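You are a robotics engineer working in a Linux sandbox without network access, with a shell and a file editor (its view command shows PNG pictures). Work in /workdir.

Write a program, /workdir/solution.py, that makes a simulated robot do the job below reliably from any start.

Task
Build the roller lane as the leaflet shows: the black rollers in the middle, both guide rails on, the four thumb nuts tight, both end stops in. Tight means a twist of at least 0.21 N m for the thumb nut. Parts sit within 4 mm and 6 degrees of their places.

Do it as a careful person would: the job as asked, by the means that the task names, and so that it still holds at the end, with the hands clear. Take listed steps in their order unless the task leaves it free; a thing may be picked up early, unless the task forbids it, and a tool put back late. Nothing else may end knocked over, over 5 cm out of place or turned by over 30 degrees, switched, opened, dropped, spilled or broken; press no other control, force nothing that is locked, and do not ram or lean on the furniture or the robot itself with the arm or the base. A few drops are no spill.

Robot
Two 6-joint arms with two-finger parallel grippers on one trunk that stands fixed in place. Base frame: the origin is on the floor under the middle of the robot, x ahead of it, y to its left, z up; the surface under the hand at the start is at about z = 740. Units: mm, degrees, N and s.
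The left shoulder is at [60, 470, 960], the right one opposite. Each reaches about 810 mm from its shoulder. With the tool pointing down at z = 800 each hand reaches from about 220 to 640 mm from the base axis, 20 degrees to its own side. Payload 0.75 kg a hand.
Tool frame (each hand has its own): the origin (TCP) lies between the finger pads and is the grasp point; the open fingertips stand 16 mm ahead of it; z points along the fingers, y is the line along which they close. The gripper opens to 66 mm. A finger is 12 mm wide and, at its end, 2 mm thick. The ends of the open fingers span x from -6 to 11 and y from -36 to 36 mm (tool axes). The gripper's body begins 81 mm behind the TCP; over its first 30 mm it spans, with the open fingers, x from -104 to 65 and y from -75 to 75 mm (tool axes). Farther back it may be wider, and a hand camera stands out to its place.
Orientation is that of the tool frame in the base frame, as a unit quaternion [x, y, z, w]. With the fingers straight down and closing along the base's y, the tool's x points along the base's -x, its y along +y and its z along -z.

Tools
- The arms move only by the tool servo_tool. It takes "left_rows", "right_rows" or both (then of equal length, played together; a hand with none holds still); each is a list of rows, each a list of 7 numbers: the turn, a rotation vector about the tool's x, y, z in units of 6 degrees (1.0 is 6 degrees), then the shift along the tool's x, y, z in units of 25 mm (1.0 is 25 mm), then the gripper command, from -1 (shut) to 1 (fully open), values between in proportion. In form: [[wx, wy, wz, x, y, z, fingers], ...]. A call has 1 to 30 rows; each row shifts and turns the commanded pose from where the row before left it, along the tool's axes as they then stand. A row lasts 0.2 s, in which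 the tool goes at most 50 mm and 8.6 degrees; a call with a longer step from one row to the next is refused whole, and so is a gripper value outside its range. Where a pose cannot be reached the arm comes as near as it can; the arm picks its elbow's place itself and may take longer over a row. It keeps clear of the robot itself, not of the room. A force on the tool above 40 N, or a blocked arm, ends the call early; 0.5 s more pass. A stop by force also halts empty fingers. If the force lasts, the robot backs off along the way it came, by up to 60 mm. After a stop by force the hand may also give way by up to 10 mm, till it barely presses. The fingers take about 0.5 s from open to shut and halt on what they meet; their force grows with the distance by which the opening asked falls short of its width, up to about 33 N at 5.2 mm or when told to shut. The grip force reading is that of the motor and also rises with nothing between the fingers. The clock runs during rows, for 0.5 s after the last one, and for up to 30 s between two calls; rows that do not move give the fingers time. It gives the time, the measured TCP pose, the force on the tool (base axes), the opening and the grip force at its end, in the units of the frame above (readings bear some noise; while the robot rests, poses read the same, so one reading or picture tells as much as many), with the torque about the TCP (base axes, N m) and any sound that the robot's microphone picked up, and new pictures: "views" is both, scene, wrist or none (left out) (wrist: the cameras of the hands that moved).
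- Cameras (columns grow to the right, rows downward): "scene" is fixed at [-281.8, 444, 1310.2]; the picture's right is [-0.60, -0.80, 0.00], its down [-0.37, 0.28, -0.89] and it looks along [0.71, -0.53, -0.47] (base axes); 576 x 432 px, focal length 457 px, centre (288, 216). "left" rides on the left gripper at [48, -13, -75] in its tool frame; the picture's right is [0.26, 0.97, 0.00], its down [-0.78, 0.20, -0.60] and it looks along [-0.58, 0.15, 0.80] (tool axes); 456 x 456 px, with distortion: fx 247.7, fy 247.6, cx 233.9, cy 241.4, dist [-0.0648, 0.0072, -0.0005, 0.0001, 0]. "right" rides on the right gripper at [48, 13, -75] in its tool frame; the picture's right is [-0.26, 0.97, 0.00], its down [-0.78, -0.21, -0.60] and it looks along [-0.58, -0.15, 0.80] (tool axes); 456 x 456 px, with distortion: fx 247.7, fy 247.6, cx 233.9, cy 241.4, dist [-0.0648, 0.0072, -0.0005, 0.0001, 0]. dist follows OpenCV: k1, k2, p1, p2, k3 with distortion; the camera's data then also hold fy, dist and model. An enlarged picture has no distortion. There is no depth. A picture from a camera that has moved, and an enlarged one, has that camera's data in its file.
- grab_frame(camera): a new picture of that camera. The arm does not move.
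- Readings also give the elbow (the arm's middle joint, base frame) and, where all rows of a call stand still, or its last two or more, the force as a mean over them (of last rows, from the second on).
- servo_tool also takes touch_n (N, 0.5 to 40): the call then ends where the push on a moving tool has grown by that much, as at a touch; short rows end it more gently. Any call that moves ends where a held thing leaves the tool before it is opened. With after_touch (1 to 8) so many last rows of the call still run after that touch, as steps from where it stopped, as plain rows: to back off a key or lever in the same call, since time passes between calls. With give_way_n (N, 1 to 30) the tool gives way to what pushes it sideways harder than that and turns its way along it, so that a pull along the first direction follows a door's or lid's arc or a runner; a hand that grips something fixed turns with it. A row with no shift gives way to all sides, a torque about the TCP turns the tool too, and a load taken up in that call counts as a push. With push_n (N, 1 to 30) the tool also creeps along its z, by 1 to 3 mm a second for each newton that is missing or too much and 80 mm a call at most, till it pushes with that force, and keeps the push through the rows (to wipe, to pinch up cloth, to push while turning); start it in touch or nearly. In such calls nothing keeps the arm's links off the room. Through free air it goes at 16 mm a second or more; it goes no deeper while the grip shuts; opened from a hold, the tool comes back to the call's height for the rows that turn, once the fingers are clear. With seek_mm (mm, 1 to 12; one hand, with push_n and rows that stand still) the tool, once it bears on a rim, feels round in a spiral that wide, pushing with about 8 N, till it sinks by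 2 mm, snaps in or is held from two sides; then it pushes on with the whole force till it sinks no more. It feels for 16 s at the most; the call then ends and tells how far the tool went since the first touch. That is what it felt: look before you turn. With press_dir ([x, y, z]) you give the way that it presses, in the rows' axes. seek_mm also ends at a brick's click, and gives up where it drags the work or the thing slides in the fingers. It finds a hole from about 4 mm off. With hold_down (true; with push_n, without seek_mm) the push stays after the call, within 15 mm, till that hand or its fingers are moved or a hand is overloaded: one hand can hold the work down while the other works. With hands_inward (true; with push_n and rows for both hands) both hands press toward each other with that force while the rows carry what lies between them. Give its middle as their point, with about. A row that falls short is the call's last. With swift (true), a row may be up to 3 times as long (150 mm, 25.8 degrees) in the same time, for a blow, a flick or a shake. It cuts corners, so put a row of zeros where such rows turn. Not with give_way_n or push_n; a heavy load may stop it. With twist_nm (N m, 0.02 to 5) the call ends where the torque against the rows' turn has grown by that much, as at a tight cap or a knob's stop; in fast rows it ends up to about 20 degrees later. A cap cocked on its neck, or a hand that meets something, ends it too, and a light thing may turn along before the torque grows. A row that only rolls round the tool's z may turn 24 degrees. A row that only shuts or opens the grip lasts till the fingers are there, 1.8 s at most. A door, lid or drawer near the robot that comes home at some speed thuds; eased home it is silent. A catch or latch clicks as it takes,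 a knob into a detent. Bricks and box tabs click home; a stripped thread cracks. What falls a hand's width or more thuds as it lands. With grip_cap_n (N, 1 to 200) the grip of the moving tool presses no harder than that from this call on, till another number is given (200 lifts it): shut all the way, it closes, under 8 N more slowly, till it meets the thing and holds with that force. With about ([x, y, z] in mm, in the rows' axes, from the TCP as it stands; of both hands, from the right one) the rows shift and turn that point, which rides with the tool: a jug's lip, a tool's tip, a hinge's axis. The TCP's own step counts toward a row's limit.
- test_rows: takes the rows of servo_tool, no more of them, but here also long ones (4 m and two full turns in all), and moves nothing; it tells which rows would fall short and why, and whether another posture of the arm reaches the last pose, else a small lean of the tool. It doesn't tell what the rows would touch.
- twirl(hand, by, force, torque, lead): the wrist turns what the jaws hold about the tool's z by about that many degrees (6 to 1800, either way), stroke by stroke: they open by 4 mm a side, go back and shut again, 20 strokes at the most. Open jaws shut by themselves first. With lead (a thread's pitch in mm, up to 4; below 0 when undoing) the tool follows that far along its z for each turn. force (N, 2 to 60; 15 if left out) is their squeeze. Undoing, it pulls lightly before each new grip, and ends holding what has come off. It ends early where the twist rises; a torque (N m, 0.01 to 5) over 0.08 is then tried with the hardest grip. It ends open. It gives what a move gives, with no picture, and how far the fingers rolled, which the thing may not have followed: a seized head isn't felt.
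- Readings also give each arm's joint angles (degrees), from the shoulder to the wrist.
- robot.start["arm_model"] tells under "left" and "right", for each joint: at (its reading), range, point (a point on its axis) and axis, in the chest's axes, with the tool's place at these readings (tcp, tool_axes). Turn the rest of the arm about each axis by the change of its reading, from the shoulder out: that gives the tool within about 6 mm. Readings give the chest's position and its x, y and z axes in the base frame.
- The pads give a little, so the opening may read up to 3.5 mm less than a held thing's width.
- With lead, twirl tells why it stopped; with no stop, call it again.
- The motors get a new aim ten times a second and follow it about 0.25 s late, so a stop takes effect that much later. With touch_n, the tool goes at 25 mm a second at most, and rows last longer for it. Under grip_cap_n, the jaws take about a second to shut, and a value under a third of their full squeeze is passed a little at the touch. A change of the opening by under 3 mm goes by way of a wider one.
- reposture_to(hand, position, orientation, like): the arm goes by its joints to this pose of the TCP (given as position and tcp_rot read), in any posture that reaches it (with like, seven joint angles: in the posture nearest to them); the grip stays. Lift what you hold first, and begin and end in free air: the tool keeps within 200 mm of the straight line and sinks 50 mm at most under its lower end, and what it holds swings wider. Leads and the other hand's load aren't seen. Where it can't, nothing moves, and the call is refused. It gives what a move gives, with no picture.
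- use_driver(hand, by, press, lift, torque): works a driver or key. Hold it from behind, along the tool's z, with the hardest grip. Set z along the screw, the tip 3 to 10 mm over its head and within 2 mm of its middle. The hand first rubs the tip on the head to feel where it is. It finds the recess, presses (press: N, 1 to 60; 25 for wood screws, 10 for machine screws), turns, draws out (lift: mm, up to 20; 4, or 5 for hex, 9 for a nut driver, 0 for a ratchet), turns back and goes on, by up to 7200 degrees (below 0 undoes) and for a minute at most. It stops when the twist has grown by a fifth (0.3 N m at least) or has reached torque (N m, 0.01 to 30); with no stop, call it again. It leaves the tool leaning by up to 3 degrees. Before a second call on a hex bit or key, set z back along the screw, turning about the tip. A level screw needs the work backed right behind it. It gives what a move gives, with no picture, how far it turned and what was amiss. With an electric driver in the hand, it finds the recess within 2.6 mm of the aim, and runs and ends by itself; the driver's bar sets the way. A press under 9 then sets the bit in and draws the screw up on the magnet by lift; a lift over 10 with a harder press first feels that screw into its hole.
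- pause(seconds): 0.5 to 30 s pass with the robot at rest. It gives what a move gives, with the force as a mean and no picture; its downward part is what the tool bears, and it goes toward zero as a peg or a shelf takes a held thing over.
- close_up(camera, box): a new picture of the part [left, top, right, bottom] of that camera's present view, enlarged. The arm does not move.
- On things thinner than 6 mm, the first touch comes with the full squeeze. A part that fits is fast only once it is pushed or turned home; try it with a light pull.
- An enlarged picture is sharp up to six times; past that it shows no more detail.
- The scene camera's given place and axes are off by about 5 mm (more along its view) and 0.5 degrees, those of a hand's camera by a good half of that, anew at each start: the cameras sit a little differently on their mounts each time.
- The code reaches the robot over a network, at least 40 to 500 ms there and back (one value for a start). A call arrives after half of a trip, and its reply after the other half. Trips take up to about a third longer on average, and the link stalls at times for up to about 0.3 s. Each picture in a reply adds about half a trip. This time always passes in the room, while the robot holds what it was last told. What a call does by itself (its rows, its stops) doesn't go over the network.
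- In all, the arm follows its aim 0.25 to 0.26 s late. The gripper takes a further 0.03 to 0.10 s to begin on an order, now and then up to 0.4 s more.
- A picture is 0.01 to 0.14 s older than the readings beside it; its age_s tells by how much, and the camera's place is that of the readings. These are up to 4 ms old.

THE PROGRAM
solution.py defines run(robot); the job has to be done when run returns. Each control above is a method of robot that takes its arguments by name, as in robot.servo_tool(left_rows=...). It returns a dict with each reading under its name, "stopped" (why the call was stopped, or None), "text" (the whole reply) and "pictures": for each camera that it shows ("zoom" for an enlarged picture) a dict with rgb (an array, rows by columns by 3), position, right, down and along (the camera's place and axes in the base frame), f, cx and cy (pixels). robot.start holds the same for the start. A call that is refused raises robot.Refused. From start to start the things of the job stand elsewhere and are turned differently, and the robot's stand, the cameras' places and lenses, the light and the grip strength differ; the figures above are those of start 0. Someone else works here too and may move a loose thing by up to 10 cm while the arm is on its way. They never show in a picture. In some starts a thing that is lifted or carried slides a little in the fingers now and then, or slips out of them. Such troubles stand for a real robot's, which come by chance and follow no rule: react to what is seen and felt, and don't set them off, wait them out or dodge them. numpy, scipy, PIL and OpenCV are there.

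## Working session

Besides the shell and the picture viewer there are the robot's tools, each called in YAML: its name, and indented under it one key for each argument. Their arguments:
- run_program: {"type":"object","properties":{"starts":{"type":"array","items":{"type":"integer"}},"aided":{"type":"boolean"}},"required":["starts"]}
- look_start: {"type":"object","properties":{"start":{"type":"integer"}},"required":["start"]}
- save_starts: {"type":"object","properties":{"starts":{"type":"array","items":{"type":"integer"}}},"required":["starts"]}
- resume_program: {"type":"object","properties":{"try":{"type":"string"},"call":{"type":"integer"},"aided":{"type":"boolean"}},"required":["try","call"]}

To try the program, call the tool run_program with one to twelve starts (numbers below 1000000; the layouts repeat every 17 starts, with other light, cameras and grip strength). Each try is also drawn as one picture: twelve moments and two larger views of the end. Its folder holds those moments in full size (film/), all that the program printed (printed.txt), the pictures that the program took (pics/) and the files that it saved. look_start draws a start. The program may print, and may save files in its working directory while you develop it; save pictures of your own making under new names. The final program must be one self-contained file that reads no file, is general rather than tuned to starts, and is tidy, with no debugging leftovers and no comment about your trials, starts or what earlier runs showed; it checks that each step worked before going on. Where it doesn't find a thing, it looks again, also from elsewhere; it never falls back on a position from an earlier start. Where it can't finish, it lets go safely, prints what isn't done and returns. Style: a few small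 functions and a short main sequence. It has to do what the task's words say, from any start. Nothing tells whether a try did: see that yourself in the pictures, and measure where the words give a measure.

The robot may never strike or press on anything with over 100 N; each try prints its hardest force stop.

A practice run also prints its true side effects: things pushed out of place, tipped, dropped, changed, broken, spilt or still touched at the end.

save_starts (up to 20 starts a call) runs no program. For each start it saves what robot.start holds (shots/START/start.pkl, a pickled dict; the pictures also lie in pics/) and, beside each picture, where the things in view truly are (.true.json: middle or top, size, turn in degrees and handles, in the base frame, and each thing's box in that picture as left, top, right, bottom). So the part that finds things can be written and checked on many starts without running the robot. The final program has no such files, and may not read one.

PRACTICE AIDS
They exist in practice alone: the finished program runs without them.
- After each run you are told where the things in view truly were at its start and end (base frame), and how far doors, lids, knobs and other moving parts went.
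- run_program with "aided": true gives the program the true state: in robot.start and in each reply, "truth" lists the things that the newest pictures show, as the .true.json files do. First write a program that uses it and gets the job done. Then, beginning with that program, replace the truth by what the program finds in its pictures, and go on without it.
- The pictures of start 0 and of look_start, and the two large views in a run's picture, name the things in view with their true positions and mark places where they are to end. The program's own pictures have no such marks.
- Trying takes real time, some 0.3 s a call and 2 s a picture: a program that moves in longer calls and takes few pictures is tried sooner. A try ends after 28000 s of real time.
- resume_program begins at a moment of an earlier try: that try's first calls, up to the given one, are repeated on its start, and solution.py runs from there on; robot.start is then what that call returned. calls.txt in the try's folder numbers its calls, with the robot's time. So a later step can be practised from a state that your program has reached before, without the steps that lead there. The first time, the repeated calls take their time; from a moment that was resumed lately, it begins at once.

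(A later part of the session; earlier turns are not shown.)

```bash
cd /workdir && ls runs | tail -15; for s in 102 110 114 117; do echo "=== $s"; grep -E "^MOVE|TROUBLE|STOP|REACH|TEXT|END|CRASH|denied|WRENCH|PLACED" runs/025_start$s/trace.txt | cut -c1-200 | tail -45; done
```

```text
023_start13
023_start2
024_start2
025_start102
025_start103
025_start104
025_start105
025_start107
025_start109
025_start110
025_start112
025_start114
025_start115
025_start116
025_start117
=== 102
MOVE left steel [401.99 288.83 771.  ] -> hand [-165.99   46.17  165.  ] cost 1.84 grip -18.86 36.00 tilt 0.00 call 34
MOVE right steel [324.25  -0.31 906.7 ] -> steel roller 1 [   0.  -112.5   54.5] cost 1.35 grip -3.86 36.00 tilt 0.00 call 49
PLACED steel roller 1 [0.50 -0.75 0.10] [err [-0.03 -0.08  0.63] true [   0. -112.   54.] -90.00 90]
MOVE left black [479.99 288.83 771.  ] -> black roller 2 [  0.  -37.5  54.5] cost 1.57 grip 0.37 12.00 tilt 48.00 call 96
PLACED black roller 2 [1.15 -0.95 0.27] [err [3.08 0.5  0.47] true [ -2. -38.  54.] -90.00 90]
MOVE left black [557.99 288.83 771.  ] -> black roller 3 [ 0.  37.5 54.5] cost 0.77 grip 5.00 -15.00 tilt 24.00 call 149
PLACED black roller 3 [1.65 -0.77 0.15] [err [-0.17  0.43  0.68] true [-1. 38. 54.] -90.00 90]
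MOVE left steel [323.99 288.83 771.  ] -> steel roller 4 [  0.  112.5  54.5] cost 0.16 grip 5.00 -15.00 tilt 0.00 call 188
PLACED steel roller 4 [1.16 -1.02 0.15] [err [-0.38  0.25  0.48] true [  1. 113.  54.] -90.00 90]
MOVE right rail [343.15  -6.71 740.31] -> far guide rail [90.  0. 60.] cost 1.75 grip -57.83 30.00 tilt 5.00 call 235
PLACED far guide rail [0.53 -0.88 0.69] [err [ 0.16  0.31 -0.2 ] true [90.  0. 78.] -90.00 0]
MOVE right rail [ 259.22 -151.01  740.75] -> near guide rail [-90.   0.  60.] cost 0.84 grip 2.50 0.00 tilt 0.00 call 278
PLACED near guide rail [1.03 -0.82 0.08] [err [-0.24 -0.44  0.11] true [-89.   1.  78.] -90.00 0]
MOVE right nut [ 343.58 -359.35  744.82] -> far right thumb nut [  90. -150.   64.] cost 0.69 grip -0.17 15.00 tilt 0.00 call 333
PLACED far right thumb nut [0.20 -2.05 0.51] [err [ 0.02 -0.24 -0.15] true [  90. -150.   81.] -91.00 0]
WRENCH right 90 130 15.00 call 369
MOVE right nut [ 341.06 -309.79  745.84] -> near right thumb nut [ -90. -150.   64.] cost 0.63 grip 2.50 0.00 tilt 0.00 call 446
PLACED near right thumb nut [0.40 -2.46 0.63] [err [-0.02 -0.38 -0.56] true [ -90. -150.   81.] -92.00 0]
WRENCH right 35 130 0.00 call 484
MOVE right nut [ 285.12 -453.84  739.59] -> table [-165.    0.    0.] cost 3.15 grip -0.17 15.00 tilt 0.00 call 574
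PLACED table [2.94 0.30 0.62] [err [ 0.05 -0.73  1.7 ] true [-168.    0.    9.] -104.00 0]
MOVE left nut [323.14 -46.88 741.3 ] -> far left thumb nut [ 90. 150.  64.] cost 0.48 grip -1.96 25.00 tilt 0.00 call 618
PLACED far left thumb nut [0.40 -1.71 0.75] [err [0.24 0.36 0.19] true [ 90. 150.  81.] -120.00 0]
WRENCH left 20 115 35.00 call 657
TROUBLE no hand can bring a part to the place of the near left thumb nut call 738
TROUBLE no hand can bring a part to the place of the near left thumb nut call 740
TROUBLE no hand can bring a part to the place of the near left thumb nut call 740
TROUBLE no hand can bring a part to the place of the near left thumb nut call 740
TROUBLE no hand can bring a part to the place of the near left thumb nut call 740
TROUBLE no hand can bring a part to the place of the near left thumb nut call 740
TROUBLE no hand can bring a part to the place of the near left thumb nut call 740
TROUBLE no hand can bring a part to the place of the near left thumb nut call 740
END calls 742 cpu 397.33 MB 238
=== 110
TROUBLE the black does not go in call 145
MOVE left black [550.76 -23.1  824.43] -> black roller 2 [  0.  -37.5  54.5] cost 1.14 grip -4.17 24.47 tilt 32.00 call 146
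MOVE left black [550.97 -30.13 825.58] -> black roller 2 [  0.  -37.5  54.5] cost 1.58 grip -2.08 9.31 tilt 48.00 call 155
PLACED black roller 2 [1.21 -1.00 0.10] [err [-0.82  0.27  0.33] true [  2. -38.  54.] -90.00 90]
MOVE left black [620.12 340.   771.  ] -> black roller 3 [ 0.  37.5 54.5] cost 1.13 grip 5.00 -15.00 tilt 16.00 call 186
PLACED black roller 3 [0.24 -1.06 0.07] [err [-1.    0.64  0.38] true [ 1. 37. 54.] -90.00 90]
MOVE left steel [386.12 340.   771.  ] -> steel roller 4 [  0.  112.5  54.5] cost 0.16 grip 5.00 -15.00 tilt 0.00 call 228
PLACED steel roller 4 [0.37 -0.89 0.06] [err [-0.32  0.38  0.57] true [  0. 112.  54.] 90.00 90]
TROUBLE a steel has left its place call 279
TROUBLE a steel has left its place call 297
MOVE right black [558.21 -32.63 794.4 ] -> black roller 2 [  0.  -37.5  54.5] cost 5.71 grip -35.30 45.00 tilt 0.00 call 309
TROUBLE the black did not stay where it was put call 346
denied black [556.12 -32.62 794.37] 0.24 25
denied black [557.29  42.84 794.79] 0.04 24
TROUBLE a steel has left its place call 367
MOVE right rail [395.04 -22.11 740.89] -> far guide rail [90.  0. 60.] cost 6.41 grip -95.76 48.00 tilt 9.00 call 385
TROUBLE the rail is not seen in the fingers call 406
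denied nut [ 423.51 -318.49  744.56] 0.00 41
TROUBLE no more of these can be found: rail call 442
denied nut [ 497.94 -421.62  738.97] 0.00 57
denied nut [ 522.   -197.69  739.26] 0.35 26
denied nut [ 469.74 -485.21  738.84] 0.00 47
denied nut [ 522.42 -199.39  739.54] 0.07 41
denied rail [332.01 -80.09 739.53] 0.00 27
denied nut [ 417.19 -320.56  745.01] 0.00 40
denied nut [ 497.77 -421.58  739.12] 0.00 45
denied nut [ 471.76 -485.87  759.13] 0.00 28
TROUBLE no more of these can be found: rail, nut call 478
   STOP 482 servo_tool stopped in row 13 (right hand): the held thing left the tool; the commanded pose is now the measured one
TROUBLE the right arm was stopped on its way call 484
MOVE right rail [332.19 -79.57 739.69] -> far guide rail [90.  0. 60.] cost 7.16 grip -104.76 48.00 tilt 9.00 call 502
   STOP 516 servo_tool stopped in row 22 (right hand): the held thing left the tool; the commanded pose is now the measured one
TROUBLE the right arm was stopped on its way call 518
denied rail [ 525.3  -464.93  753.57] 0.14 35
denied nut [ 468.48 -488.95  758.81] 0.22 23
denied nut [ 465.87 -507.04  740.26] 0.00 51
TROUBLE no more of these can be found: rail call 555
MOVE right rail [ 460.53 -467.1   741.15] -> table [-165.    0.    0.] cost 10.79 grip -27.50 0.00 tilt 0.00 call 592
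TROUBLE things are not where they were call 597
denied rail [ 484.6  -452.48  754.95] 0.00 92
denied nut [ 468.46 -489.18  740.07] 0.30 30
denied rail [ 520.08 -464.34  758.36] 0.31 35
denied rail [ 432.48 -452.62  739.88] 0.00 26
TROUBLE no more of these can be found: rail call 633
END calls 637 cpu 307.36 MB 284
=== 114
MOVE left black [434.68 344.35 771.  ] -> black roller 2 [  0.  -37.5  54.5] cost 0.53 grip 0.37 12.00 tilt 24.00 call 104
PLACED black roller 2 [0.74 -0.98 0.06] [err [0.69 0.33 0.49] true [  0. -38.  54.] -90.00 90]
MOVE left black [512.68 344.35 771.  ] -> black roller 3 [ 0.  37.5 54.5] cost 0.09 grip 0.37 12.00 tilt 0.00 call 144
PLACED black roller 3 [1.36 -1.08 0.05] [err [ 3.31 -0.13  0.34] true [-2. 38. 54.] -90.00 90]
MOVE left steel [356.68 344.35 771.  ] -> steel roller 4 [  0.  112.5  54.5] cost 0.00 grip 2.50 0.00 tilt 0.00 call 187
PLACED steel roller 4 [0.63 -0.89 0.17] [err [ 0.38 -0.25  0.55] true [  0. 113.  54.] -90.00 90]
MOVE left rail [298.33  48.26 739.99] -> far guide rail [90.  0. 60.] cost 1.15 grip -32.83 30.00 tilt 0.00 call 232
PLACED far guide rail [1.42 -1.29 0.48] [err [ 0.63 -0.23 -0.37] true [89. -1. 78.] -90.00 0]
MOVE left rail [236.61  15.89 740.44] -> near guide rail [-90.   0.  60.] cost 0.95 grip 2.50 0.00 tilt 0.00 call 278
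PLACED near guide rail [1.12 -1.69 0.09] [err [ 0.51  0.15 -0.69] true [-90.  -1.  78.] -90.00 0]
MOVE right nut [ 399.02 -200.39  740.21] -> far right thumb nut [  90. -150.   64.] cost 0.00 grip 2.50 0.00 tilt 0.00 call 332
PLACED far right thumb nut [0.38 -1.60 0.54] [err [0.24 0.18 0.3 ] true [  90. -150.   81.] 45.00 0]
WRENCH right 180 130 0.00 call 371
   REACH 377 servo_tool [right hand out of reach, approached as far as the arm can: row 27 (row 27: joint 6 at its end (1 is at the shoulder); short by 1.0 mm and 4.0 degrees)]
   TEXT 377 [right hand out of reach, approached as far as the arm can: row 27 (row 27: joint 6 at its end (1 is at the shoulder); short by 1.0 mm and 4.0 degrees)]
TROUBLE the right hand was stopped call 379
WRENCH right 180 130 0.00 call 381
   REACH 385 servo_tool [right hand out of reach, approached as far as the arm can: row 3 (row 3: joint 6 at its end (1 is at the shoulder); short by 1.0 mm and 4.0 degrees)]
   TEXT 385 [right hand out of reach, approached as far as the arm can: row 3 (row 3: joint 6 at its end (1 is at the shoulder); short by 1.0 mm and 4.0 degrees)]
TROUBLE the right hand was stopped call 387
WRENCH right 180 130 0.00 call 389
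   REACH 393 servo_tool [right hand out of reach, approached as far as the arm can: row 3 (row 3: joint 6 at its end (1 is at the shoulder); short by 1.0 mm and 4.0 degrees)]
   TEXT 393 [right hand out of reach, approached as far as the arm can: row 3 (row 3: joint 6 at its end (1 is at the shoulder); short by 1.0 mm and 4.0 degrees)]
TROUBLE the right hand was stopped call 395
WRENCH right 180 130 0.00 call 397
   REACH 401 servo_tool [right hand out of reach, approached as far as the arm can: row 3 (row 3: joint 6 at its end (1 is at the shoulder); short by 2.0 mm and 4.0 degrees)]
   TEXT 401 [right hand out of reach, approached as far as the arm can: row 3 (row 3: joint 6 at its end (1 is at the shoulder); short by 2.0 mm and 4.0 degrees)]
TROUBLE the right hand was stopped call 403
WRENCH right 80 130 15.00 call 405
   REACH 409 servo_tool [right hand out of reach, approached as far as the arm can: row 3 (row 3: joint 6 at its end (1 is at the shoulder); short by 1.0 mm and 4.0 degrees)]
   TEXT 409 [right hand out of reach, approached as far as the arm can: row 3 (row 3: joint 6 at its end (1 is at the shoulder); short by 1.0 mm and 4.0 degrees)]
TROUBLE the right hand was stopped call 411
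WRENCH right 180 130 0.00 call 413
   REACH 417 servo_tool [right hand out of reach, approached as far as the arm can: row 3 (row 3: joint 6 at its end (1 is at the shoulder); short by 1.0 mm and 4.0 degrees)]
   TEXT 417 [right hand out of reach, approached as far as the arm can: row 3 (row 3: joint 6 at its end (1 is at the shoulder); short by 1.0 mm and 4.0 degrees)]
TROUBLE the right hand was stopped call 419
WRENCH right 110 130 25.00 call 421
   REACH 425 servo_tool [right hand out of reach, approached as far as the arm can: row 3 (row 3: joint 6 at its end (1 is at the shoulder); short by 1.0 mm and 5.0 degrees)]
   TEXT 425 [right hand out of reach, approached as far as the arm can: row 3 (row 3: joint 6 at its end (1 is at the shoulder); short by 1.0 mm and 5.0 degrees)]
TROUBLE the right hand was stopped call 427
WRENCH right 110 130 25.00 call 429
   REACH 433 servo_tool [right hand out of reach, approached as far as the arm can: row 3 (row 3: joint 6 at its end (1 is at the shoulder); short by 1.0 mm and 5.0 degrees)]
   TEXT 433 [right hand out of reach, approached as far as the arm can: row 3 (row 3: joint 6 at its end (1 is at the shoulder); short by 1.0 mm and 5.0 degrees)]
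TROUBLE the right hand was stopped call 435
END calls 437 cpu 79.80 MB 242
=== 117
MOVE right nut [482.09 -96.48 739.  ] -> table [-210. -200.    0.] cost 0.60 grip -0.17 15.00 tilt 0.00 call 28
PLACED table [0.98 -1.16 0.90] [err [-0.25 -1.62  0.24] true [-209. -198.    9.] 168.00 0]
MOVE left steel [357.13 318.26 771.  ] -> steel roller 1 [   0.  -112.5   54.5] cost 1.29 grip 0.37 12.00 tilt 40.00 call 70
PLACED steel roller 1 [0.91 -0.62 0.17] [err [0.86 0.8  0.62] true [   0. -113.   54.] -90.00 90]
MOVE left black [435.13 318.26 771.  ] -> black roller 2 [  0.  -37.5  54.5] cost 0.51 grip 5.00 -15.00 tilt 16.00 call 115
PLACED black roller 2 [0.86 -0.70 0.11] [err [-0.52 -0.03  0.71] true [  0. -38.  54.] -90.00 90]
MOVE left black [513.13 318.26 771.  ] -> black roller 3 [ 0.  37.5 54.5] cost 0.09 grip 0.37 12.00 tilt 0.00 call 156
PLACED black roller 3 [0.75 -1.01 0.09] [err [1.67 0.16 0.36] true [-2. 38. 54.] -90.00 90]
MOVE left steel [279.13 318.26 771.  ] -> steel roller 4 [  0.  112.5  54.5] cost 0.05 grip 2.50 0.00 tilt 0.00 call 198
PLACED steel roller 4 [0.74 -0.83 0.04] [err [-0.41 -0.08  0.62] true [  1. 113.  54.] -90.00 90]
MOVE left rail [278.83  -7.5  739.86] -> far guide rail [90.  0. 60.] cost 1.05 grip -32.83 30.00 tilt 0.00 call 243
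PLACED far guide rail [1.67 -1.16 0.17] [err [ 0.27  0.37 -0.42] true [91.  0. 78.] -90.00 0]
MOVE right rail [221.89  18.49 741.64] -> near guide rail [-90.   0.  60.] cost 1.43 grip 2.50 0.00 tilt 0.00 call 288
TROUBLE the rail does not go in call 327
MOVE right rail [355.91 -20.46 855.03] -> near guide rail [-90.   0.  60.] cost 0.00 grip 1.62 -0.29 tilt 0.00 call 328
TROUBLE the rail does not go in call 355
MOVE right rail [353.1  -19.61 855.68] -> near guide rail [-90.   0.  60.] cost 0.17 grip 1.17 -0.84 tilt 0.00 call 356
TROUBLE the rail does not go in call 384
MOVE right rail [354.69 -20.84 854.9 ] -> near guide rail [-90.   0.  60.] cost 0.53 grip -0.58 -1.02 tilt 0.00 call 385
TROUBLE the rail does not go in call 414
MOVE right rail [355.11 -19.66 854.66] -> near guide rail [-90.   0.  60.] cost 1.00 grip -4.02 -1.11 tilt 0.00 call 415
TROUBLE the rail does not go in call 442
MOVE right rail [354.17 -20.9  853.71] -> near guide rail [-90.   0.  60.] cost 1.23 grip -4.37 -2.12 tilt 0.00 call 443
TROUBLE the rail does not go in call 470
MOVE right rail [353.42 -20.99 853.92] -> near guide rail [-90.   0.  60.] cost 0.02 grip -4.29 -3.10 tilt 0.00 call 471
TROUBLE the rail does not go in call 499
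MOVE right rail [355.82 -19.94 854.12] -> near guide rail [-90.   0.  60.] cost 0.72 grip -4.23 -3.50 tilt 0.00 call 500
TROUBLE the rail does not go in call 529
MOVE right rail [355.8  -15.99 818.86] -> table [-165.   50.    0.] cost 0.00 grip -4.83 -3.67 tilt 0.00 call 529
PLACED table [1.63 -0.88 0.16] [err [-0.43  0.18 -0.15] true [-164.   51.   18.] 90.00 0]
END calls 556 cpu 133.98 MB 254
```

```bash
cd /workdir && grep -vE "   down|stroke" runs/025_start110/trace.txt | cut -c1-220 | head -120; cat runs/025_start110/printed.txt | tail -20; ls runs/025_start110 | grep -v "^ov_\|^snap"
```

```text
align 0.90 [11.86 7.50]
align 0.98 [9.43 4.08]
travel left 15 0.00 [-0.09 -0.35  0.13  0.03 -0.24 -0.04]
travel right 14 0.00 [ 0.3  -0.27  0.08 -0.18 -0.14  0.63]
align 0.87 [8.37 0.84]
travel left 14 0.00 [-0.09  0.03 -0.01  0.04  0.32 -0.24]
align 0.92 [4.25 0.30]
travel left 14 0.00 [ 0.25 -0.06  0.07  0.05 -0.22  0.43]
travel right 15 0.00 [-0.14 -0.06  0.01  0.16  0.19  0.07]
align 0.88 [1.12 0.63]
travel right 15 0.00 [ 0.1  -0.19  0.02  0.04 -0.26  0.3 ]
travel left 6 0.00 [ 0.09 -0.13  0.36 -0.1  -0.08  0.25]
dark [-0.01  0.01  0.84  0.9 ]
travel left 8 0.00 [ 0.16 -0.07  0.2  -0.12 -0.32  0.4 ]
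travel right 7 0.00 [-0.05 -0.22  0.21 -0.22  0.09 -0.24]
   candidate rail 0 [395.35 -21.63 739.39] [1.00 159]
   candidate rail 1 [341.03 -79.53 752.97] [0.54 135]
   candidate rail 0 [332.34 -80.24 739.03] [1.00 134]
   candidate rail 1 [340.85 -77.23 752.98] [0.53 136]
   candidate nut 0 [ 424.   -317.64  743.97] [1.00 42]
   candidate nut 1 [ 413.54 -323.58  757.36] [0.81 16]
   candidate nut 2 [ 425.52 -317.96  763.61] [1.00 26]
   candidate nut 0 [ 497.76 -421.86  739.65] [1.00 32]
   candidate nut 1 [ 486.48 -427.13  752.8 ] [0.83 12]
   candidate nut 2 [ 499.69 -423.15  759.4 ] [1.00 20]
   candidate nut 0 [ 522.36 -197.73  739.6 ] [1.00 10]
   candidate nut 1 [ 509.92 -201.77  752.88] [1.00 7]
   candidate nut 2 [ 526.66 -196.43  758.12] [0.92 12]
   candidate nut 0 [ 469.47 -485.62  740.06] [1.00 6]
   candidate nut 1 [ 456.59 -495.06  753.82] [1.00 1]
   candidate nut 2 [ 471.81 -488.    758.9 ] [1.00 5]
   know rail [-157.76  -26.55   -0.59] [  0.43   0.84 -89.34] [err [ 0.32  0.2  -0.59] true [-158.  -27.   18.] -90.00 0]
   know rail [-220.77  -85.23   -1.11] [ -0.31   0.14 -84.77] [err [ 0.32 -0.19 -1.11] true [-221.  -85.   18.] 95.00 0]
   know nut [-129.11 -322.65    3.88] [   0.29   -0.2  -120.06] [err [ 0.85 -0.65 -1.72] true [-130. -322.   15.] 114.00 0]
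   know nut [ -55.42 -426.96   -0.38] [ 0.05 -0.11  0.04] [err [0.56 0.04 0.02] true [ -56. -427.    9.] 82.00 0]
   know nut [ -30.97 -202.57   -0.42] [ -0.18  -0.16 -15.39] [err [ 0.01  0.46 -0.02] true [ -31. -203.    9.] 3.00 0]
travel left 8 0.00 [ 0.08 -0.52  0.88 -0.03 -0.54  0.12]
travel right 7 0.00 [ 0.11 -0.13  0.1  -0.21  0.35  0.27]
   candidate nut 0 [ 469.67 -485.67  739.45] [1.00 27]
   candidate nut 1 [ 457.49 -487.38  754.  ] [0.33 12]
   candidate nut 2 [ 471.01 -488.02  759.74] [1.00 20]
   know rail [-157.82  -27.28   -0.37] [ -0.03   0.11 -89.56] [err [ 0.2  -0.29 -0.37] true [-158.  -27.   18.] -90.00 0]
   know rail [-221.09  -84.61    0.42] [ -0.79   0.26 -84.75] [err [0.11 0.5  0.42] true [-221.  -85.   18.] 95.00 0]
   know nut [-129.28 -323.52    3.94] [   0.37   -0.16 -120.11] [err [ 0.66 -1.53 -1.66] true [-130. -322.   15.] 114.00 0]
   know nut [ -55.37 -426.7    -0.4 ] [ 0.05 -0.14  0.05] [err [ 0.61  0.3  -0.  ] true [ -56. -427.    9.] 82.00 0]
   know nut [ -30.75 -202.77   -0.56] [ -0.23  -0.11 -15.39] [err [ 0.24  0.27 -0.16] true [ -31. -203.    9.] 3.00 0]
   know nut [ -83.51 -490.65   -0.58] [  0.12   0.22 120.02] [err [ 0.52 -0.63 -0.18] true [ -84. -490.    9.] 139.00 0]
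MOVE left steel [464.12 340.   771.  ] -> hand [-173.02   -4.8   165.  ] cost 2.10 grip -18.86 36.00 tilt 0.00 call 34
travel right 12 0.00 [ 0.15 -0.11 -0.2  -0.09 -0.25  0.31]
travel left 20 0.00 [ 0.07 -0.01  0.06 -0.23 -0.46  0.24]
sight steel [ 0.54  0.05 -0.2  -0.04  0.48  0.07] [0.90 132] [err [-0.05  0.54 -0.2 ] true [-89. 335.  31.] 180.00 90]
sight steel [-0.16  0.06  0.01  0.05 -0.35 -0.06] [0.76 258] [err [-0.11  0.38 -0.19] true [-89. 335.  31.] 180.00 90]
gripped steel [-0.77  0.03 -0.2   0.09 -0.19  0.05] 48.90
travel left 49 0.00 [-0.06 -0.19 -0.08  0.44  0.21  0.24]
MOVE right steel [379.83   0.66 906.54] -> steel roller 1 [   0.  -112.5   54.5] cost 1.70 grip -3.86 36.00 tilt 0.00 call 50
travel right 19 0.00 [ 0.01 -0.27  0.36 -0.58 -0.05  0.32]
locate steel [-2.62  0.56 -0.88 -0.17  0.35  0.17] [[0.98 42] [0.65 160] [0.75 334]]
locate steel [-0.03  0.42 -0.01  0.19 -0.06  0.15] [[0.87 76] [0.62 154] [0.76 329]]
gripped steel [-0.75  0.22 -0.09  0.23 -0.28 -0.07] 49.70
travel left 19 0.00 [ 0.09 -0.21 -0.07 -0.18  0.04  0.06]
travel right 32 0.00 [-0.05 -0.14  0.31  0.02 -0.5   0.5 ]
travel left 20 0.00 [ 0.04 -0.15  0.54 -0.07 -0.1   0.35]
locate steel [ 0.55  0.83 -0.45  0.33  0.47  0.32] [[0.75 195] [0.74 147] [0.62 100]]
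in hand [err [ 0.34  0.5  -0.1 ] true [  -1. -112.   94.] -91.00 91]
locate steel [-0.    0.29 -0.06  0.6   0.08 -0.02] [[0.85 155] [0.93 149] [0.80 126]]
PLACED steel roller 1 [0.32 -0.93 0.08] [err [-0.   -0.21  0.44] true [   0. -112.   54.] -90.00 90]
MOVE left black [542.12 340.   771.  ] -> black roller 2 [  0.  -37.5  54.5] cost 1.56 grip -1.78 24.00 tilt 32.00 call 94
travel right 24 0.00 [ 0.19 -0.13  0.04 -0.16  0.02  0.36]
travel left 14 0.00 [ 0.04 -0.03  0.02 -0.09 -0.21  0.24]
sight black [-1.04 -0.06  0.11 -0.   -0.34  0.  ] [0.99 141] [err [ 0.06 -1.04  0.11] true [-11. 335.  31.] 180.00 90]
sight black [ 0.97  0.1  -0.01 -0.    0.15 -0.03] [0.99 171] [err [-0.04 -0.07  0.1 ] true [-11. 335.  31.] 180.00 90]
gripped black [-0.51 -0.17  0.48 -0.13 -0.25  0.22] 48.70
travel left 29 0.00 [-0.03 -0.4   0.72 -0.04 -0.34  0.32]
travel right 16 0.00 [-0.06 -0.33  0.77  0.25 -0.35 -0.18]
locate black [ 1.81 -0.35 -1.4  -0.24  0.37 -0.01] [[0.72 148] [0.69 140] [0.59 123]]
  hunted [-1.14  1.17 -3.07 -1.34 -1.47 -1.29] [[0.50 149] [0.24 158] [0.33 129]]
  hunted [ 8.66 -0.17 -1.35 -0.31  0.3   0.21] [[0.42 202] [0.43 143] [0.45 131]]
  hunted [  3.93   7.07  -2.38 -15.71   0.44  -1.95] [[0.03 152] [0.20 154] [0.58 108]]
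in hand [err [ 2.79 -0.16  0.03] true [ -3. -38.  94.] -91.00 90]
TROUBLE the black does not go in call 145
MOVE left black [550.76 -23.1  824.43] -> black roller 2 [  0.  -37.5  54.5] cost 1.14 grip -4.17 24.47 tilt 32.00 call 146
travel right 16 0.00 [-0.22 -0.4   0.28 -0.02 -0.24 -0.04]
travel left 3 0.00 [ 0.29  0.66  0.67 -0.87 -0.33  1.28]
travel right 19 0.00 [ 0.02 -0.8   1.55 -0.36 -0.43 -0.12]
locate black [-1.73 -0.36 -0.15 -0.02 -3.64 -2.03] [[0.26 148] [0.17 134] [0.08 65]]
  hunted [ 6.84 -1.04 -2.66 -5.76 -9.5  -1.64] [[0.30 188] [0.29 160] [0.09 67]]
  hunted [ 14.75   0.87 -17.61   5.7   -9.91  -5.71] [[0.07 194] [0.09 148] [0.06 80]]
  hunted [ 15.68   3.27 -16.83   4.31 -12.36  -7.71] [[0.07 157] [0.13 148] [0.08 73]]
in hand [err [ 2.85 -0.13  0.58] true [ -5. -35.  85.] -64.00 77]
MOVE left black [550.97 -30.13 825.58] -> black roller 2 [  0.  -37.5  54.5] cost 1.58 grip -2.08 9.31 tilt 48.00 call 155
travel right 19 0.00 [-0.13 -0.23  0.25  0.09 -0.42 -0.29]
travel left 11 0.00 [ 0.32  0.02 -0.17  0.18  0.69  0.39]
travel right 16 0.00 [-0.01 -0.27  0.62  0.15 -0.27 -0.09]
locate black [0.79 0.58 0.37 0.41 0.14 0.06] [[0.79 169] [0.63 117] [0.61 119]]
  hunted [-2.7   0.53  0.45 -1.61  0.    0.06] [[0.82 172] [0.69 122] [0.78 119]]
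  hunted [12.26  0.56  0.34 -0.78  0.12  0.06] [[0.55 196] [0.35 108] [0.42 118]]
  hunted [  9.42   4.99   2.13 -20.24  -2.67   4.92] [[0.15 182] [0.21 121] [0.58 126]]
in hand [err [-0.42  0.2   0.26] true [ -1. -33.  94.] -90.00 90]
locate black [ 1.17  0.05 -0.19 -0.88 -0.1  -0.03] [[0.75 132] [0.54 80] [0.73 124]]
  hunted [ 1.18 -0.03 -0.28  5.96 -0.07 -0.08] [[0.75 131] [0.54 83] [0.73 124]]
  hunted [ 15.91   6.04  -0.11 -33.96  -1.74   5.45] [[0.17 112] [0.11 99] [0.49 138]]
  hunted [ 12.91  18.59 -34.33  39.86  38.24  -1.79] [[0.00 191] [0.05 168] [0.04 115]]
PLACED black roller 2 [1.21 -1.00 0.10] [err [-0.82  0.27  0.33] true [  2. -38.  54.] -90.00 90]
MOVE left black [620.12 340.   771.  ] -> black roller 3 [ 0.  37.5 54.5] cost 1.13 grip 5.00 -15.00 tilt 16.00 call 186
travel right 16 0.00 [-0.2  -0.17  0.15  0.22 -0.33 -0.32]
travel left 20 0.00 [ 0.18 -0.01  0.15 -0.65 -0.17  0.86]
sight black [ 1.14 -0.43 -0.1   0.05 -0.07  0.03] [0.95 154] [err [ 0.43  1.14 -0.1 ] true [ 67. 335.  31.] 180.00 90]
sight black [ 0.28 -0.19 -0.08 -0.   -0.03  0.06] [0.97 182] [err [ 0.63  1.41 -0.18] true [ 67. 335.  31.] 180.00 90]
gripped black [-0.36 -1.46  0.76  0.2   0.08  0.37] 48.70
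travel left 57 0.00 [ 0.09 -0.15  0.   -0.17  0.15  0.4 ]
travel right 18 0.00 [ 0.11  0.1  -0.2  -0.49  0.23  0.36]
locate black [-0.2   0.36 -0.36  0.07 -0.22  0.05] [[0.95 124] [0.56 122] [0.95 79]]
in hand [err [-0.15 -0.33  0.34] true [ 0. 38. 95.] -91.00 90]
locate black [ 0.   -0.17 -0.07 -1.52  0.05  0.05] [[0.95 104] [0.78 85] [0.85 60]]
PLACED black roller 3 [0.24 -1.06 0.07] [err [-1.    0.64  0.38] true [ 1. 37. 54.] -90.00 90]
MOVE left steel [386.12 340.   771.  ] -> steel roller 4 [  0.  112.5  54.5] cost 0.16 grip 5.00 -15.00 tilt 0.00 call 228
travel right 18 0.00 [ 0.28 -0.   -0.08 -0.21 -0.07  0.23]
travel left 53 0.00 [ 0.28  0.18 -0.25 -0.2   0.01  0.92]
sight steel [ 0.67 -0.82 -0.28 -0.01 -0.36 -0.2 ] [0.88 164] [err [ 0.82  0.67 -0.28] true [-167.  335.   31.] 180.00 90]
sight steel [ 1.03  0.09  0.28 -0.08  0.35  0.16] [0.86 184] [err [0.73 1.7  0.01] true [-167.  335.   31.] 180.00 90]
Stopped: no more of these can be found: rail
Not done: far guide rail, near guide rail, far right thumb nut, near right thumb nut, far left thumb nut, near left thumb nut, left end stop, right end stop
calls.txt
film
film.png
log.pkl
pics
printed.txt
solution.py
start.pkl
trace.txt
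```

```bash
cd /workdir && for s in 103 104 105 107 109 112 115 116; do echo "=== $s"; grep -E "TROUBLE|STOP|REACH|TEXT|END|CRASH|denied" runs/025_start$s/trace.txt | cut -c1-200 | tail -25; done
```

```text
=== 103
denied nut [387.41  -3.68 740.38] 0.00 90
TROUBLE things are not where they were call 833
TROUBLE the near left thumb nut is not tight yet call 961
   REACH 963 servo_tool [left hand out of reach, approached as far as the arm can: row 8 (row 8: the arm is stretched; short by 5.0 mm and 0.0 degrees)]
   TEXT 963 [left hand out of reach, approached as far as the arm can: row 8 (row 8: the arm is stretched; short by 5.0 mm and 0.0 degrees)]
TROUBLE the left hand was stopped call 965
END calls 1150 cpu 160.08 MB 242
=== 104
END calls 1008 cpu 149.86 MB 248
=== 105
END calls 1062 cpu 159.22 MB 241
=== 107
TROUBLE things are not where they were call 238
TROUBLE the fingers lost the nut call 805
TROUBLE the near left thumb nut is not tight yet call 849
   STOP 860 servo_tool stopped in row 21 (left hand): the held thing left the tool; the commanded pose is now the measured one
TROUBLE the fingers lost the nut call 862
TROUBLE the near left thumb nut is not tight yet call 901
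TROUBLE the near left thumb nut is not tight yet call 937
TROUBLE the near left thumb nut is not tight yet call 987
END calls 1162 cpu 179.94 MB 239
=== 109
TROUBLE a steel has left its place call 217
TROUBLE a steel has left its place call 235
END calls 988 cpu 154.62 MB 287
=== 112
TROUBLE a steel has left its place call 242
TROUBLE a steel has left its place call 260
TROUBLE a steel has left its place call 272
denied nut [347.6    7.2  739.76] 0.00 118
TROUBLE things are not where they were call 812
TROUBLE the stop does not go in call 977
END calls 1098 cpu 150.82 MB 283
=== 115
denied rail [459.4   95.   739.68] 0.38 26
TROUBLE things are not where they were call 80
denied rail [459.38  95.29 739.67] 0.38 26
TROUBLE things are not where they were call 93
denied rail [459.39  95.54 740.03] 0.21 19
TROUBLE things are not where they were call 109
denied rail [459.39  96.31 740.22] 0.36 25
TROUBLE things are not where they were call 124
END calls 1107 cpu 149.78 MB 242
=== 116
   TEXT 973 [stops so far: 1, the hardest at 47 N]
   TEXT 974 [stops so far: 1, the hardest at 47 N]
   TEXT 975 [stops so far: 1, the hardest at 47 N]
   TEXT 976 [stops so far: 1, the hardest at 47 N]
   TEXT 977 [stops so far: 1, the hardest at 47 N]
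   TEXT 978 [stops so far: 1, the hardest at 47 N]
   TEXT 979 [stops so far: 1, the hardest at 47 N]
   TEXT 980 [stops so far: 1, the hardest at 47 N]
   TEXT 981 [stops so far: 1, the hardest at 47 N]
   TEXT 982 [stops so far: 1, the hardest at 47 N]
   TEXT 983 [stops so far: 1, the hardest at 47 N]
   TEXT 984 [stops so far: 1, the hardest at 47 N]
   TEXT 985 [stops so far: 1, the hardest at 47 N]
   TEXT 986 [stops so far: 1, the hardest at 47 N]
   TEXT 987 [stops so far: 1, the hardest at 47 N]
   TEXT 988 [stops so far: 1, the hardest at 47 N]
   TEXT 989 [stops so far: 1, the hardest at 47 N]
   TEXT 990 [stops so far: 1, the hardest at 47 N]
   TEXT 991 [stops so far: 1, the hardest at 47 N]
   TEXT 992 [stops so far: 1, the hardest at 47 N]
   TEXT 997 [stops so far: 1, the hardest at 47 N]
   TEXT 999 [stops so far: 1, the hardest at 47 N]
   TEXT 1003 [stops so far: 1, the hardest at 47 N]
   TEXT 1005 [stops so far: 1, the hardest at 47 N]
END calls 1005 cpu 168.81 MB 275
```

```bash
cd /workdir && grep -vE "   down|stroke|^travel|know" runs/025_start110/trace.txt | cut -c1-220 | sed -n '/roller 4 \[0.37/,$p' | head -90
```

```text
PLACED steel roller 4 [0.37 -0.89 0.06] [err [-0.32  0.38  0.57] true [  0. 112.  54.] 90.00 90]
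REVIEW steel roller 1 [[0.59 -0.63 0.23] [0.86 146]]
REVIEW black roller 2 [[5.23 -0.76 0.07] [0.85 127]]
REVIEW black roller 3 [[4.23 -0.66 0.14] [0.81 130]]
REVIEW steel roller 4 [[0.50 -0.81 0.27] [0.86 145]]
TROUBLE a steel has left its place call 279
   candidate black 0 [520.83 153.97 765.35] [0.39 44]
   candidate black 0 [553.47 -32.81 793.99] [0.90 21]
   candidate black 0 [517.95  -0.98 765.79] [0.19 43]
REVIEW steel roller 1 [[0.81 -0.50 0.41] [0.86 149]]
REVIEW black roller 2 [[5.41 -0.02 0.42] [0.85 132]]
REVIEW black roller 3 [[4.28 -0.68 0.01] [0.84 127]]
REVIEW steel roller 4 [[0.49 -0.61 0.33] [0.86 145]]
TROUBLE a steel has left its place call 297
   candidate black 0 [556.48 -32.81 795.05] [0.88 8]
   candidate black 0 [559.25  77.76 764.91] [0.10 42]
   candidate black 0 [557.99 -32.62 794.39] [0.91 64]
   candidate black 0 [545.83 -79.46 765.06] [0.09 70]
MOVE right black [558.21 -32.63 794.4 ] -> black roller 2 [  0.  -37.5  54.5] cost 5.71 grip -35.30 45.00 tilt 0.00 call 309
sight black [-0.12  0.2  -0.53  0.    0.32 -0.01] [0.78 103] [err [ 2.97  0.56 -0.13] true [  2. -38.  54.] -90.00 90]
sight black [ 1.78 -0.02  0.3   0.11 -0.37 -0.04] [0.51 200] [err [4.75 0.54 0.15] true [  2. -38.  54.] -90.00 90]
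gripped black [-0.45  0.03  0.13 -0.32 -0.13 -0.25] 48.60
locate black [-2.37  0.03  0.36  0.23 -0.36 -1.07] [[0.28 274] [0.74 99] [0.89 88]]
  hunted [-5.14 -0.67  0.16  1.72 -0.51  0.07] [[0.30 298] [0.68 101] [0.87 89]]
  hunted [ 0.39 -0.82  0.27  4.63 -0.18 -3.11] [[0.30 284] [0.57 101] [0.88 91]]
  hunted [-4.63 -0.47  0.26  2.1  -0.04 -4.08] [[0.27 305] [0.72 104] [0.88 90]]
in hand [err [-0.96  0.86  0.2 ] true [ -7. -38.  96.] -91.00 90]
locate black [-0.11 -0.28  1.1   1.   -1.26  0.05] [[0.44 165] [0.18 62] [0.19 37]]
  hunted [ 6.72 -2.13  9.8  -3.53 -2.46 -0.08] [[0.14 225] [0.15 67] [0.36 55]]
  hunted [ 6.97 -2.36  9.85 -1.85 -2.45 -0.19] [[0.15 225] [0.11 61] [0.32 59]]
  hunted [ 10.81  -6.65  13.88 -37.62  -4.35  -5.56] [[0.15 255] [0.11 72] [0.12 58]]
TROUBLE the black did not stay where it was put call 346
   candidate black 0 [522.19  76.78 764.99] [0.16 32]
   candidate black 0 [556.25 -32.29 794.54] [0.81 70]
   candidate black 0 [543.21  17.88 764.5 ] [0.04 76]
denied black [556.12 -32.62 794.37] 0.24 25
denied black [557.29  42.84 794.79] 0.04 24
REVIEW steel roller 1 [[1.18 -0.90 0.40] [0.77 83]]
REVIEW black roller 2 False
REVIEW black roller 3 False
REVIEW steel roller 4 [[0.32 -0.61 0.29] [0.70 84]]
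TROUBLE a steel has left its place call 367
   candidate black 0 [552.71 -33.2  795.49] [0.32 73]
   candidate black 0 [545.34 -61.14 764.95] [0.00 81]
   candidate black 0 [556.91 -32.59 794.45] [0.89 84]
   candidate black 0 [555.64  76.29 764.65] [0.02 94]
   candidate black 0 [557.1   42.29 794.26] [0.92 51]
   candidate black 0 [559.32  95.9  765.03] [0.06 62]
REVIEW steel roller 1 [[0.45 -0.25 0.35] [0.78 128]]
REVIEW black roller 2 [[3.86 -0.96 0.41] [0.56 66]]
REVIEW black roller 3 [[4.04 -0.91 0.28] [0.70 23]]
REVIEW steel roller 4 [[0.59 -0.35 0.50] [0.82 57]]
MOVE right rail [395.04 -22.11 740.89] -> far guide rail [90.  0. 60.] cost 6.41 grip -95.76 48.00 tilt 9.00 call 385
sight rail [ 0.22  0.06 -1.23 -0.01 -0.16  0.05] [1.00 99] [err [-0.07 -0.36 -0.34] true [-158.  -27.   18.] -90.00 0]
sight rail [ 0.3  -0.26  0.01 -0.1   0.09  0.13] [0.98 112] [err [-0.3  -0.69 -0.33] true [-158.  -27.   18.] -90.00 0]
gripped rail [ 0.26  0.97 -0.19  0.02 -0.06 -0.06] 5.60
locate rail [-0.99 -0.13  0.22  0.43 -1.32  0.85] [[0.07 113] [0.01 179] [0.01 143]]
  hunted [-10.24   0.77  -6.66  -1.91   5.02  -3.59] [[0.02 109] [0.01 181] [0.02 138]]
  hunted [ -6.67  -1.71 -30.63  -2.26  18.48  -4.7 ] [[0.04 103] [0.01 108] [0.01 81]]
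  hunted [-28.7  -11.44 -50.35 -13.27  33.9   -7.98] [[0.02 86] [0.00 76] [0.00 43]]
TROUBLE the rail is not seen in the fingers call 406
denied nut [ 423.51 -318.49  744.56] 0.00 41
   candidate rail 0 [ 391.33 -357.96  744.67] [0.48 67]
   candidate rail 1 [ 333.05 -392.05  753.21] [0.54 61]
   candidate rail 0 [ 417.19 -245.92  740.14] [0.09 87]
   candidate rail 1 [ 376.72 -261.66  757.58] [0.06 96]
   candidate nut 0 [ 423.64 -317.89  744.55] [1.00 40]
   candidate nut 1 [ 414.35 -320.3   758.43] [0.77 13]
   candidate nut 2 [ 425.07 -319.48  763.79] [1.00 25]
   candidate rail 0 [ 390.31 -481.81  740.02] [0.06 65]
   candidate rail 1 [ 325.24 -518.58  753.14] [0.41 75]
   candidate rail 0 [ 537.8  -165.12  740.21] [0.28 79]
   candidate rail 1 [ 539.28 -146.24  752.55] [0.02 59]
   candidate rail 0 [ 286.93 -282.22  739.75] [0.19 27]
   candidate rail 1 [ 294.28 -257.77  752.11] [0.33 18]
   candidate rail 0 [ 459.04 -532.94  739.25] [0.43 134]
   candidate rail 1 [ 457.39 -517.3   751.85] [0.41 143]
TROUBLE no more of these can be found: rail call 442
denied nut [ 497.94 -421.62  738.97] 0.00 57
   candidate rail 0 [ 529.42 -380.64  740.93] [0.42 104]
   candidate rail 1 [ 507.07 -330.4   754.1 ] [0.34 128]
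denied nut [ 522.   -197.69  739.26] 0.35 26
   candidate rail 0 [ 321.26 -651.64  739.99] [0.00 18]
   candidate rail 1 [ 319.12 -643.    752.6 ] [0.00 20]
   candidate nut 0 [ 497.83 -421.7   739.51] [1.00 45]
   candidate nut 1 [ 505.85 -414.84  753.  ] [0.68 22]
   candidate nut 2 [ 500.2  -424.46  758.43] [0.90 31]
   candidate nut 1 [ 524.46 -198.97  755.56] [1.00 4]
denied nut [ 469.74 -485.21  738.84] 0.00 47
   candidate rail 0 [ 536.   -529.31  740.35] [0.06 138]
```

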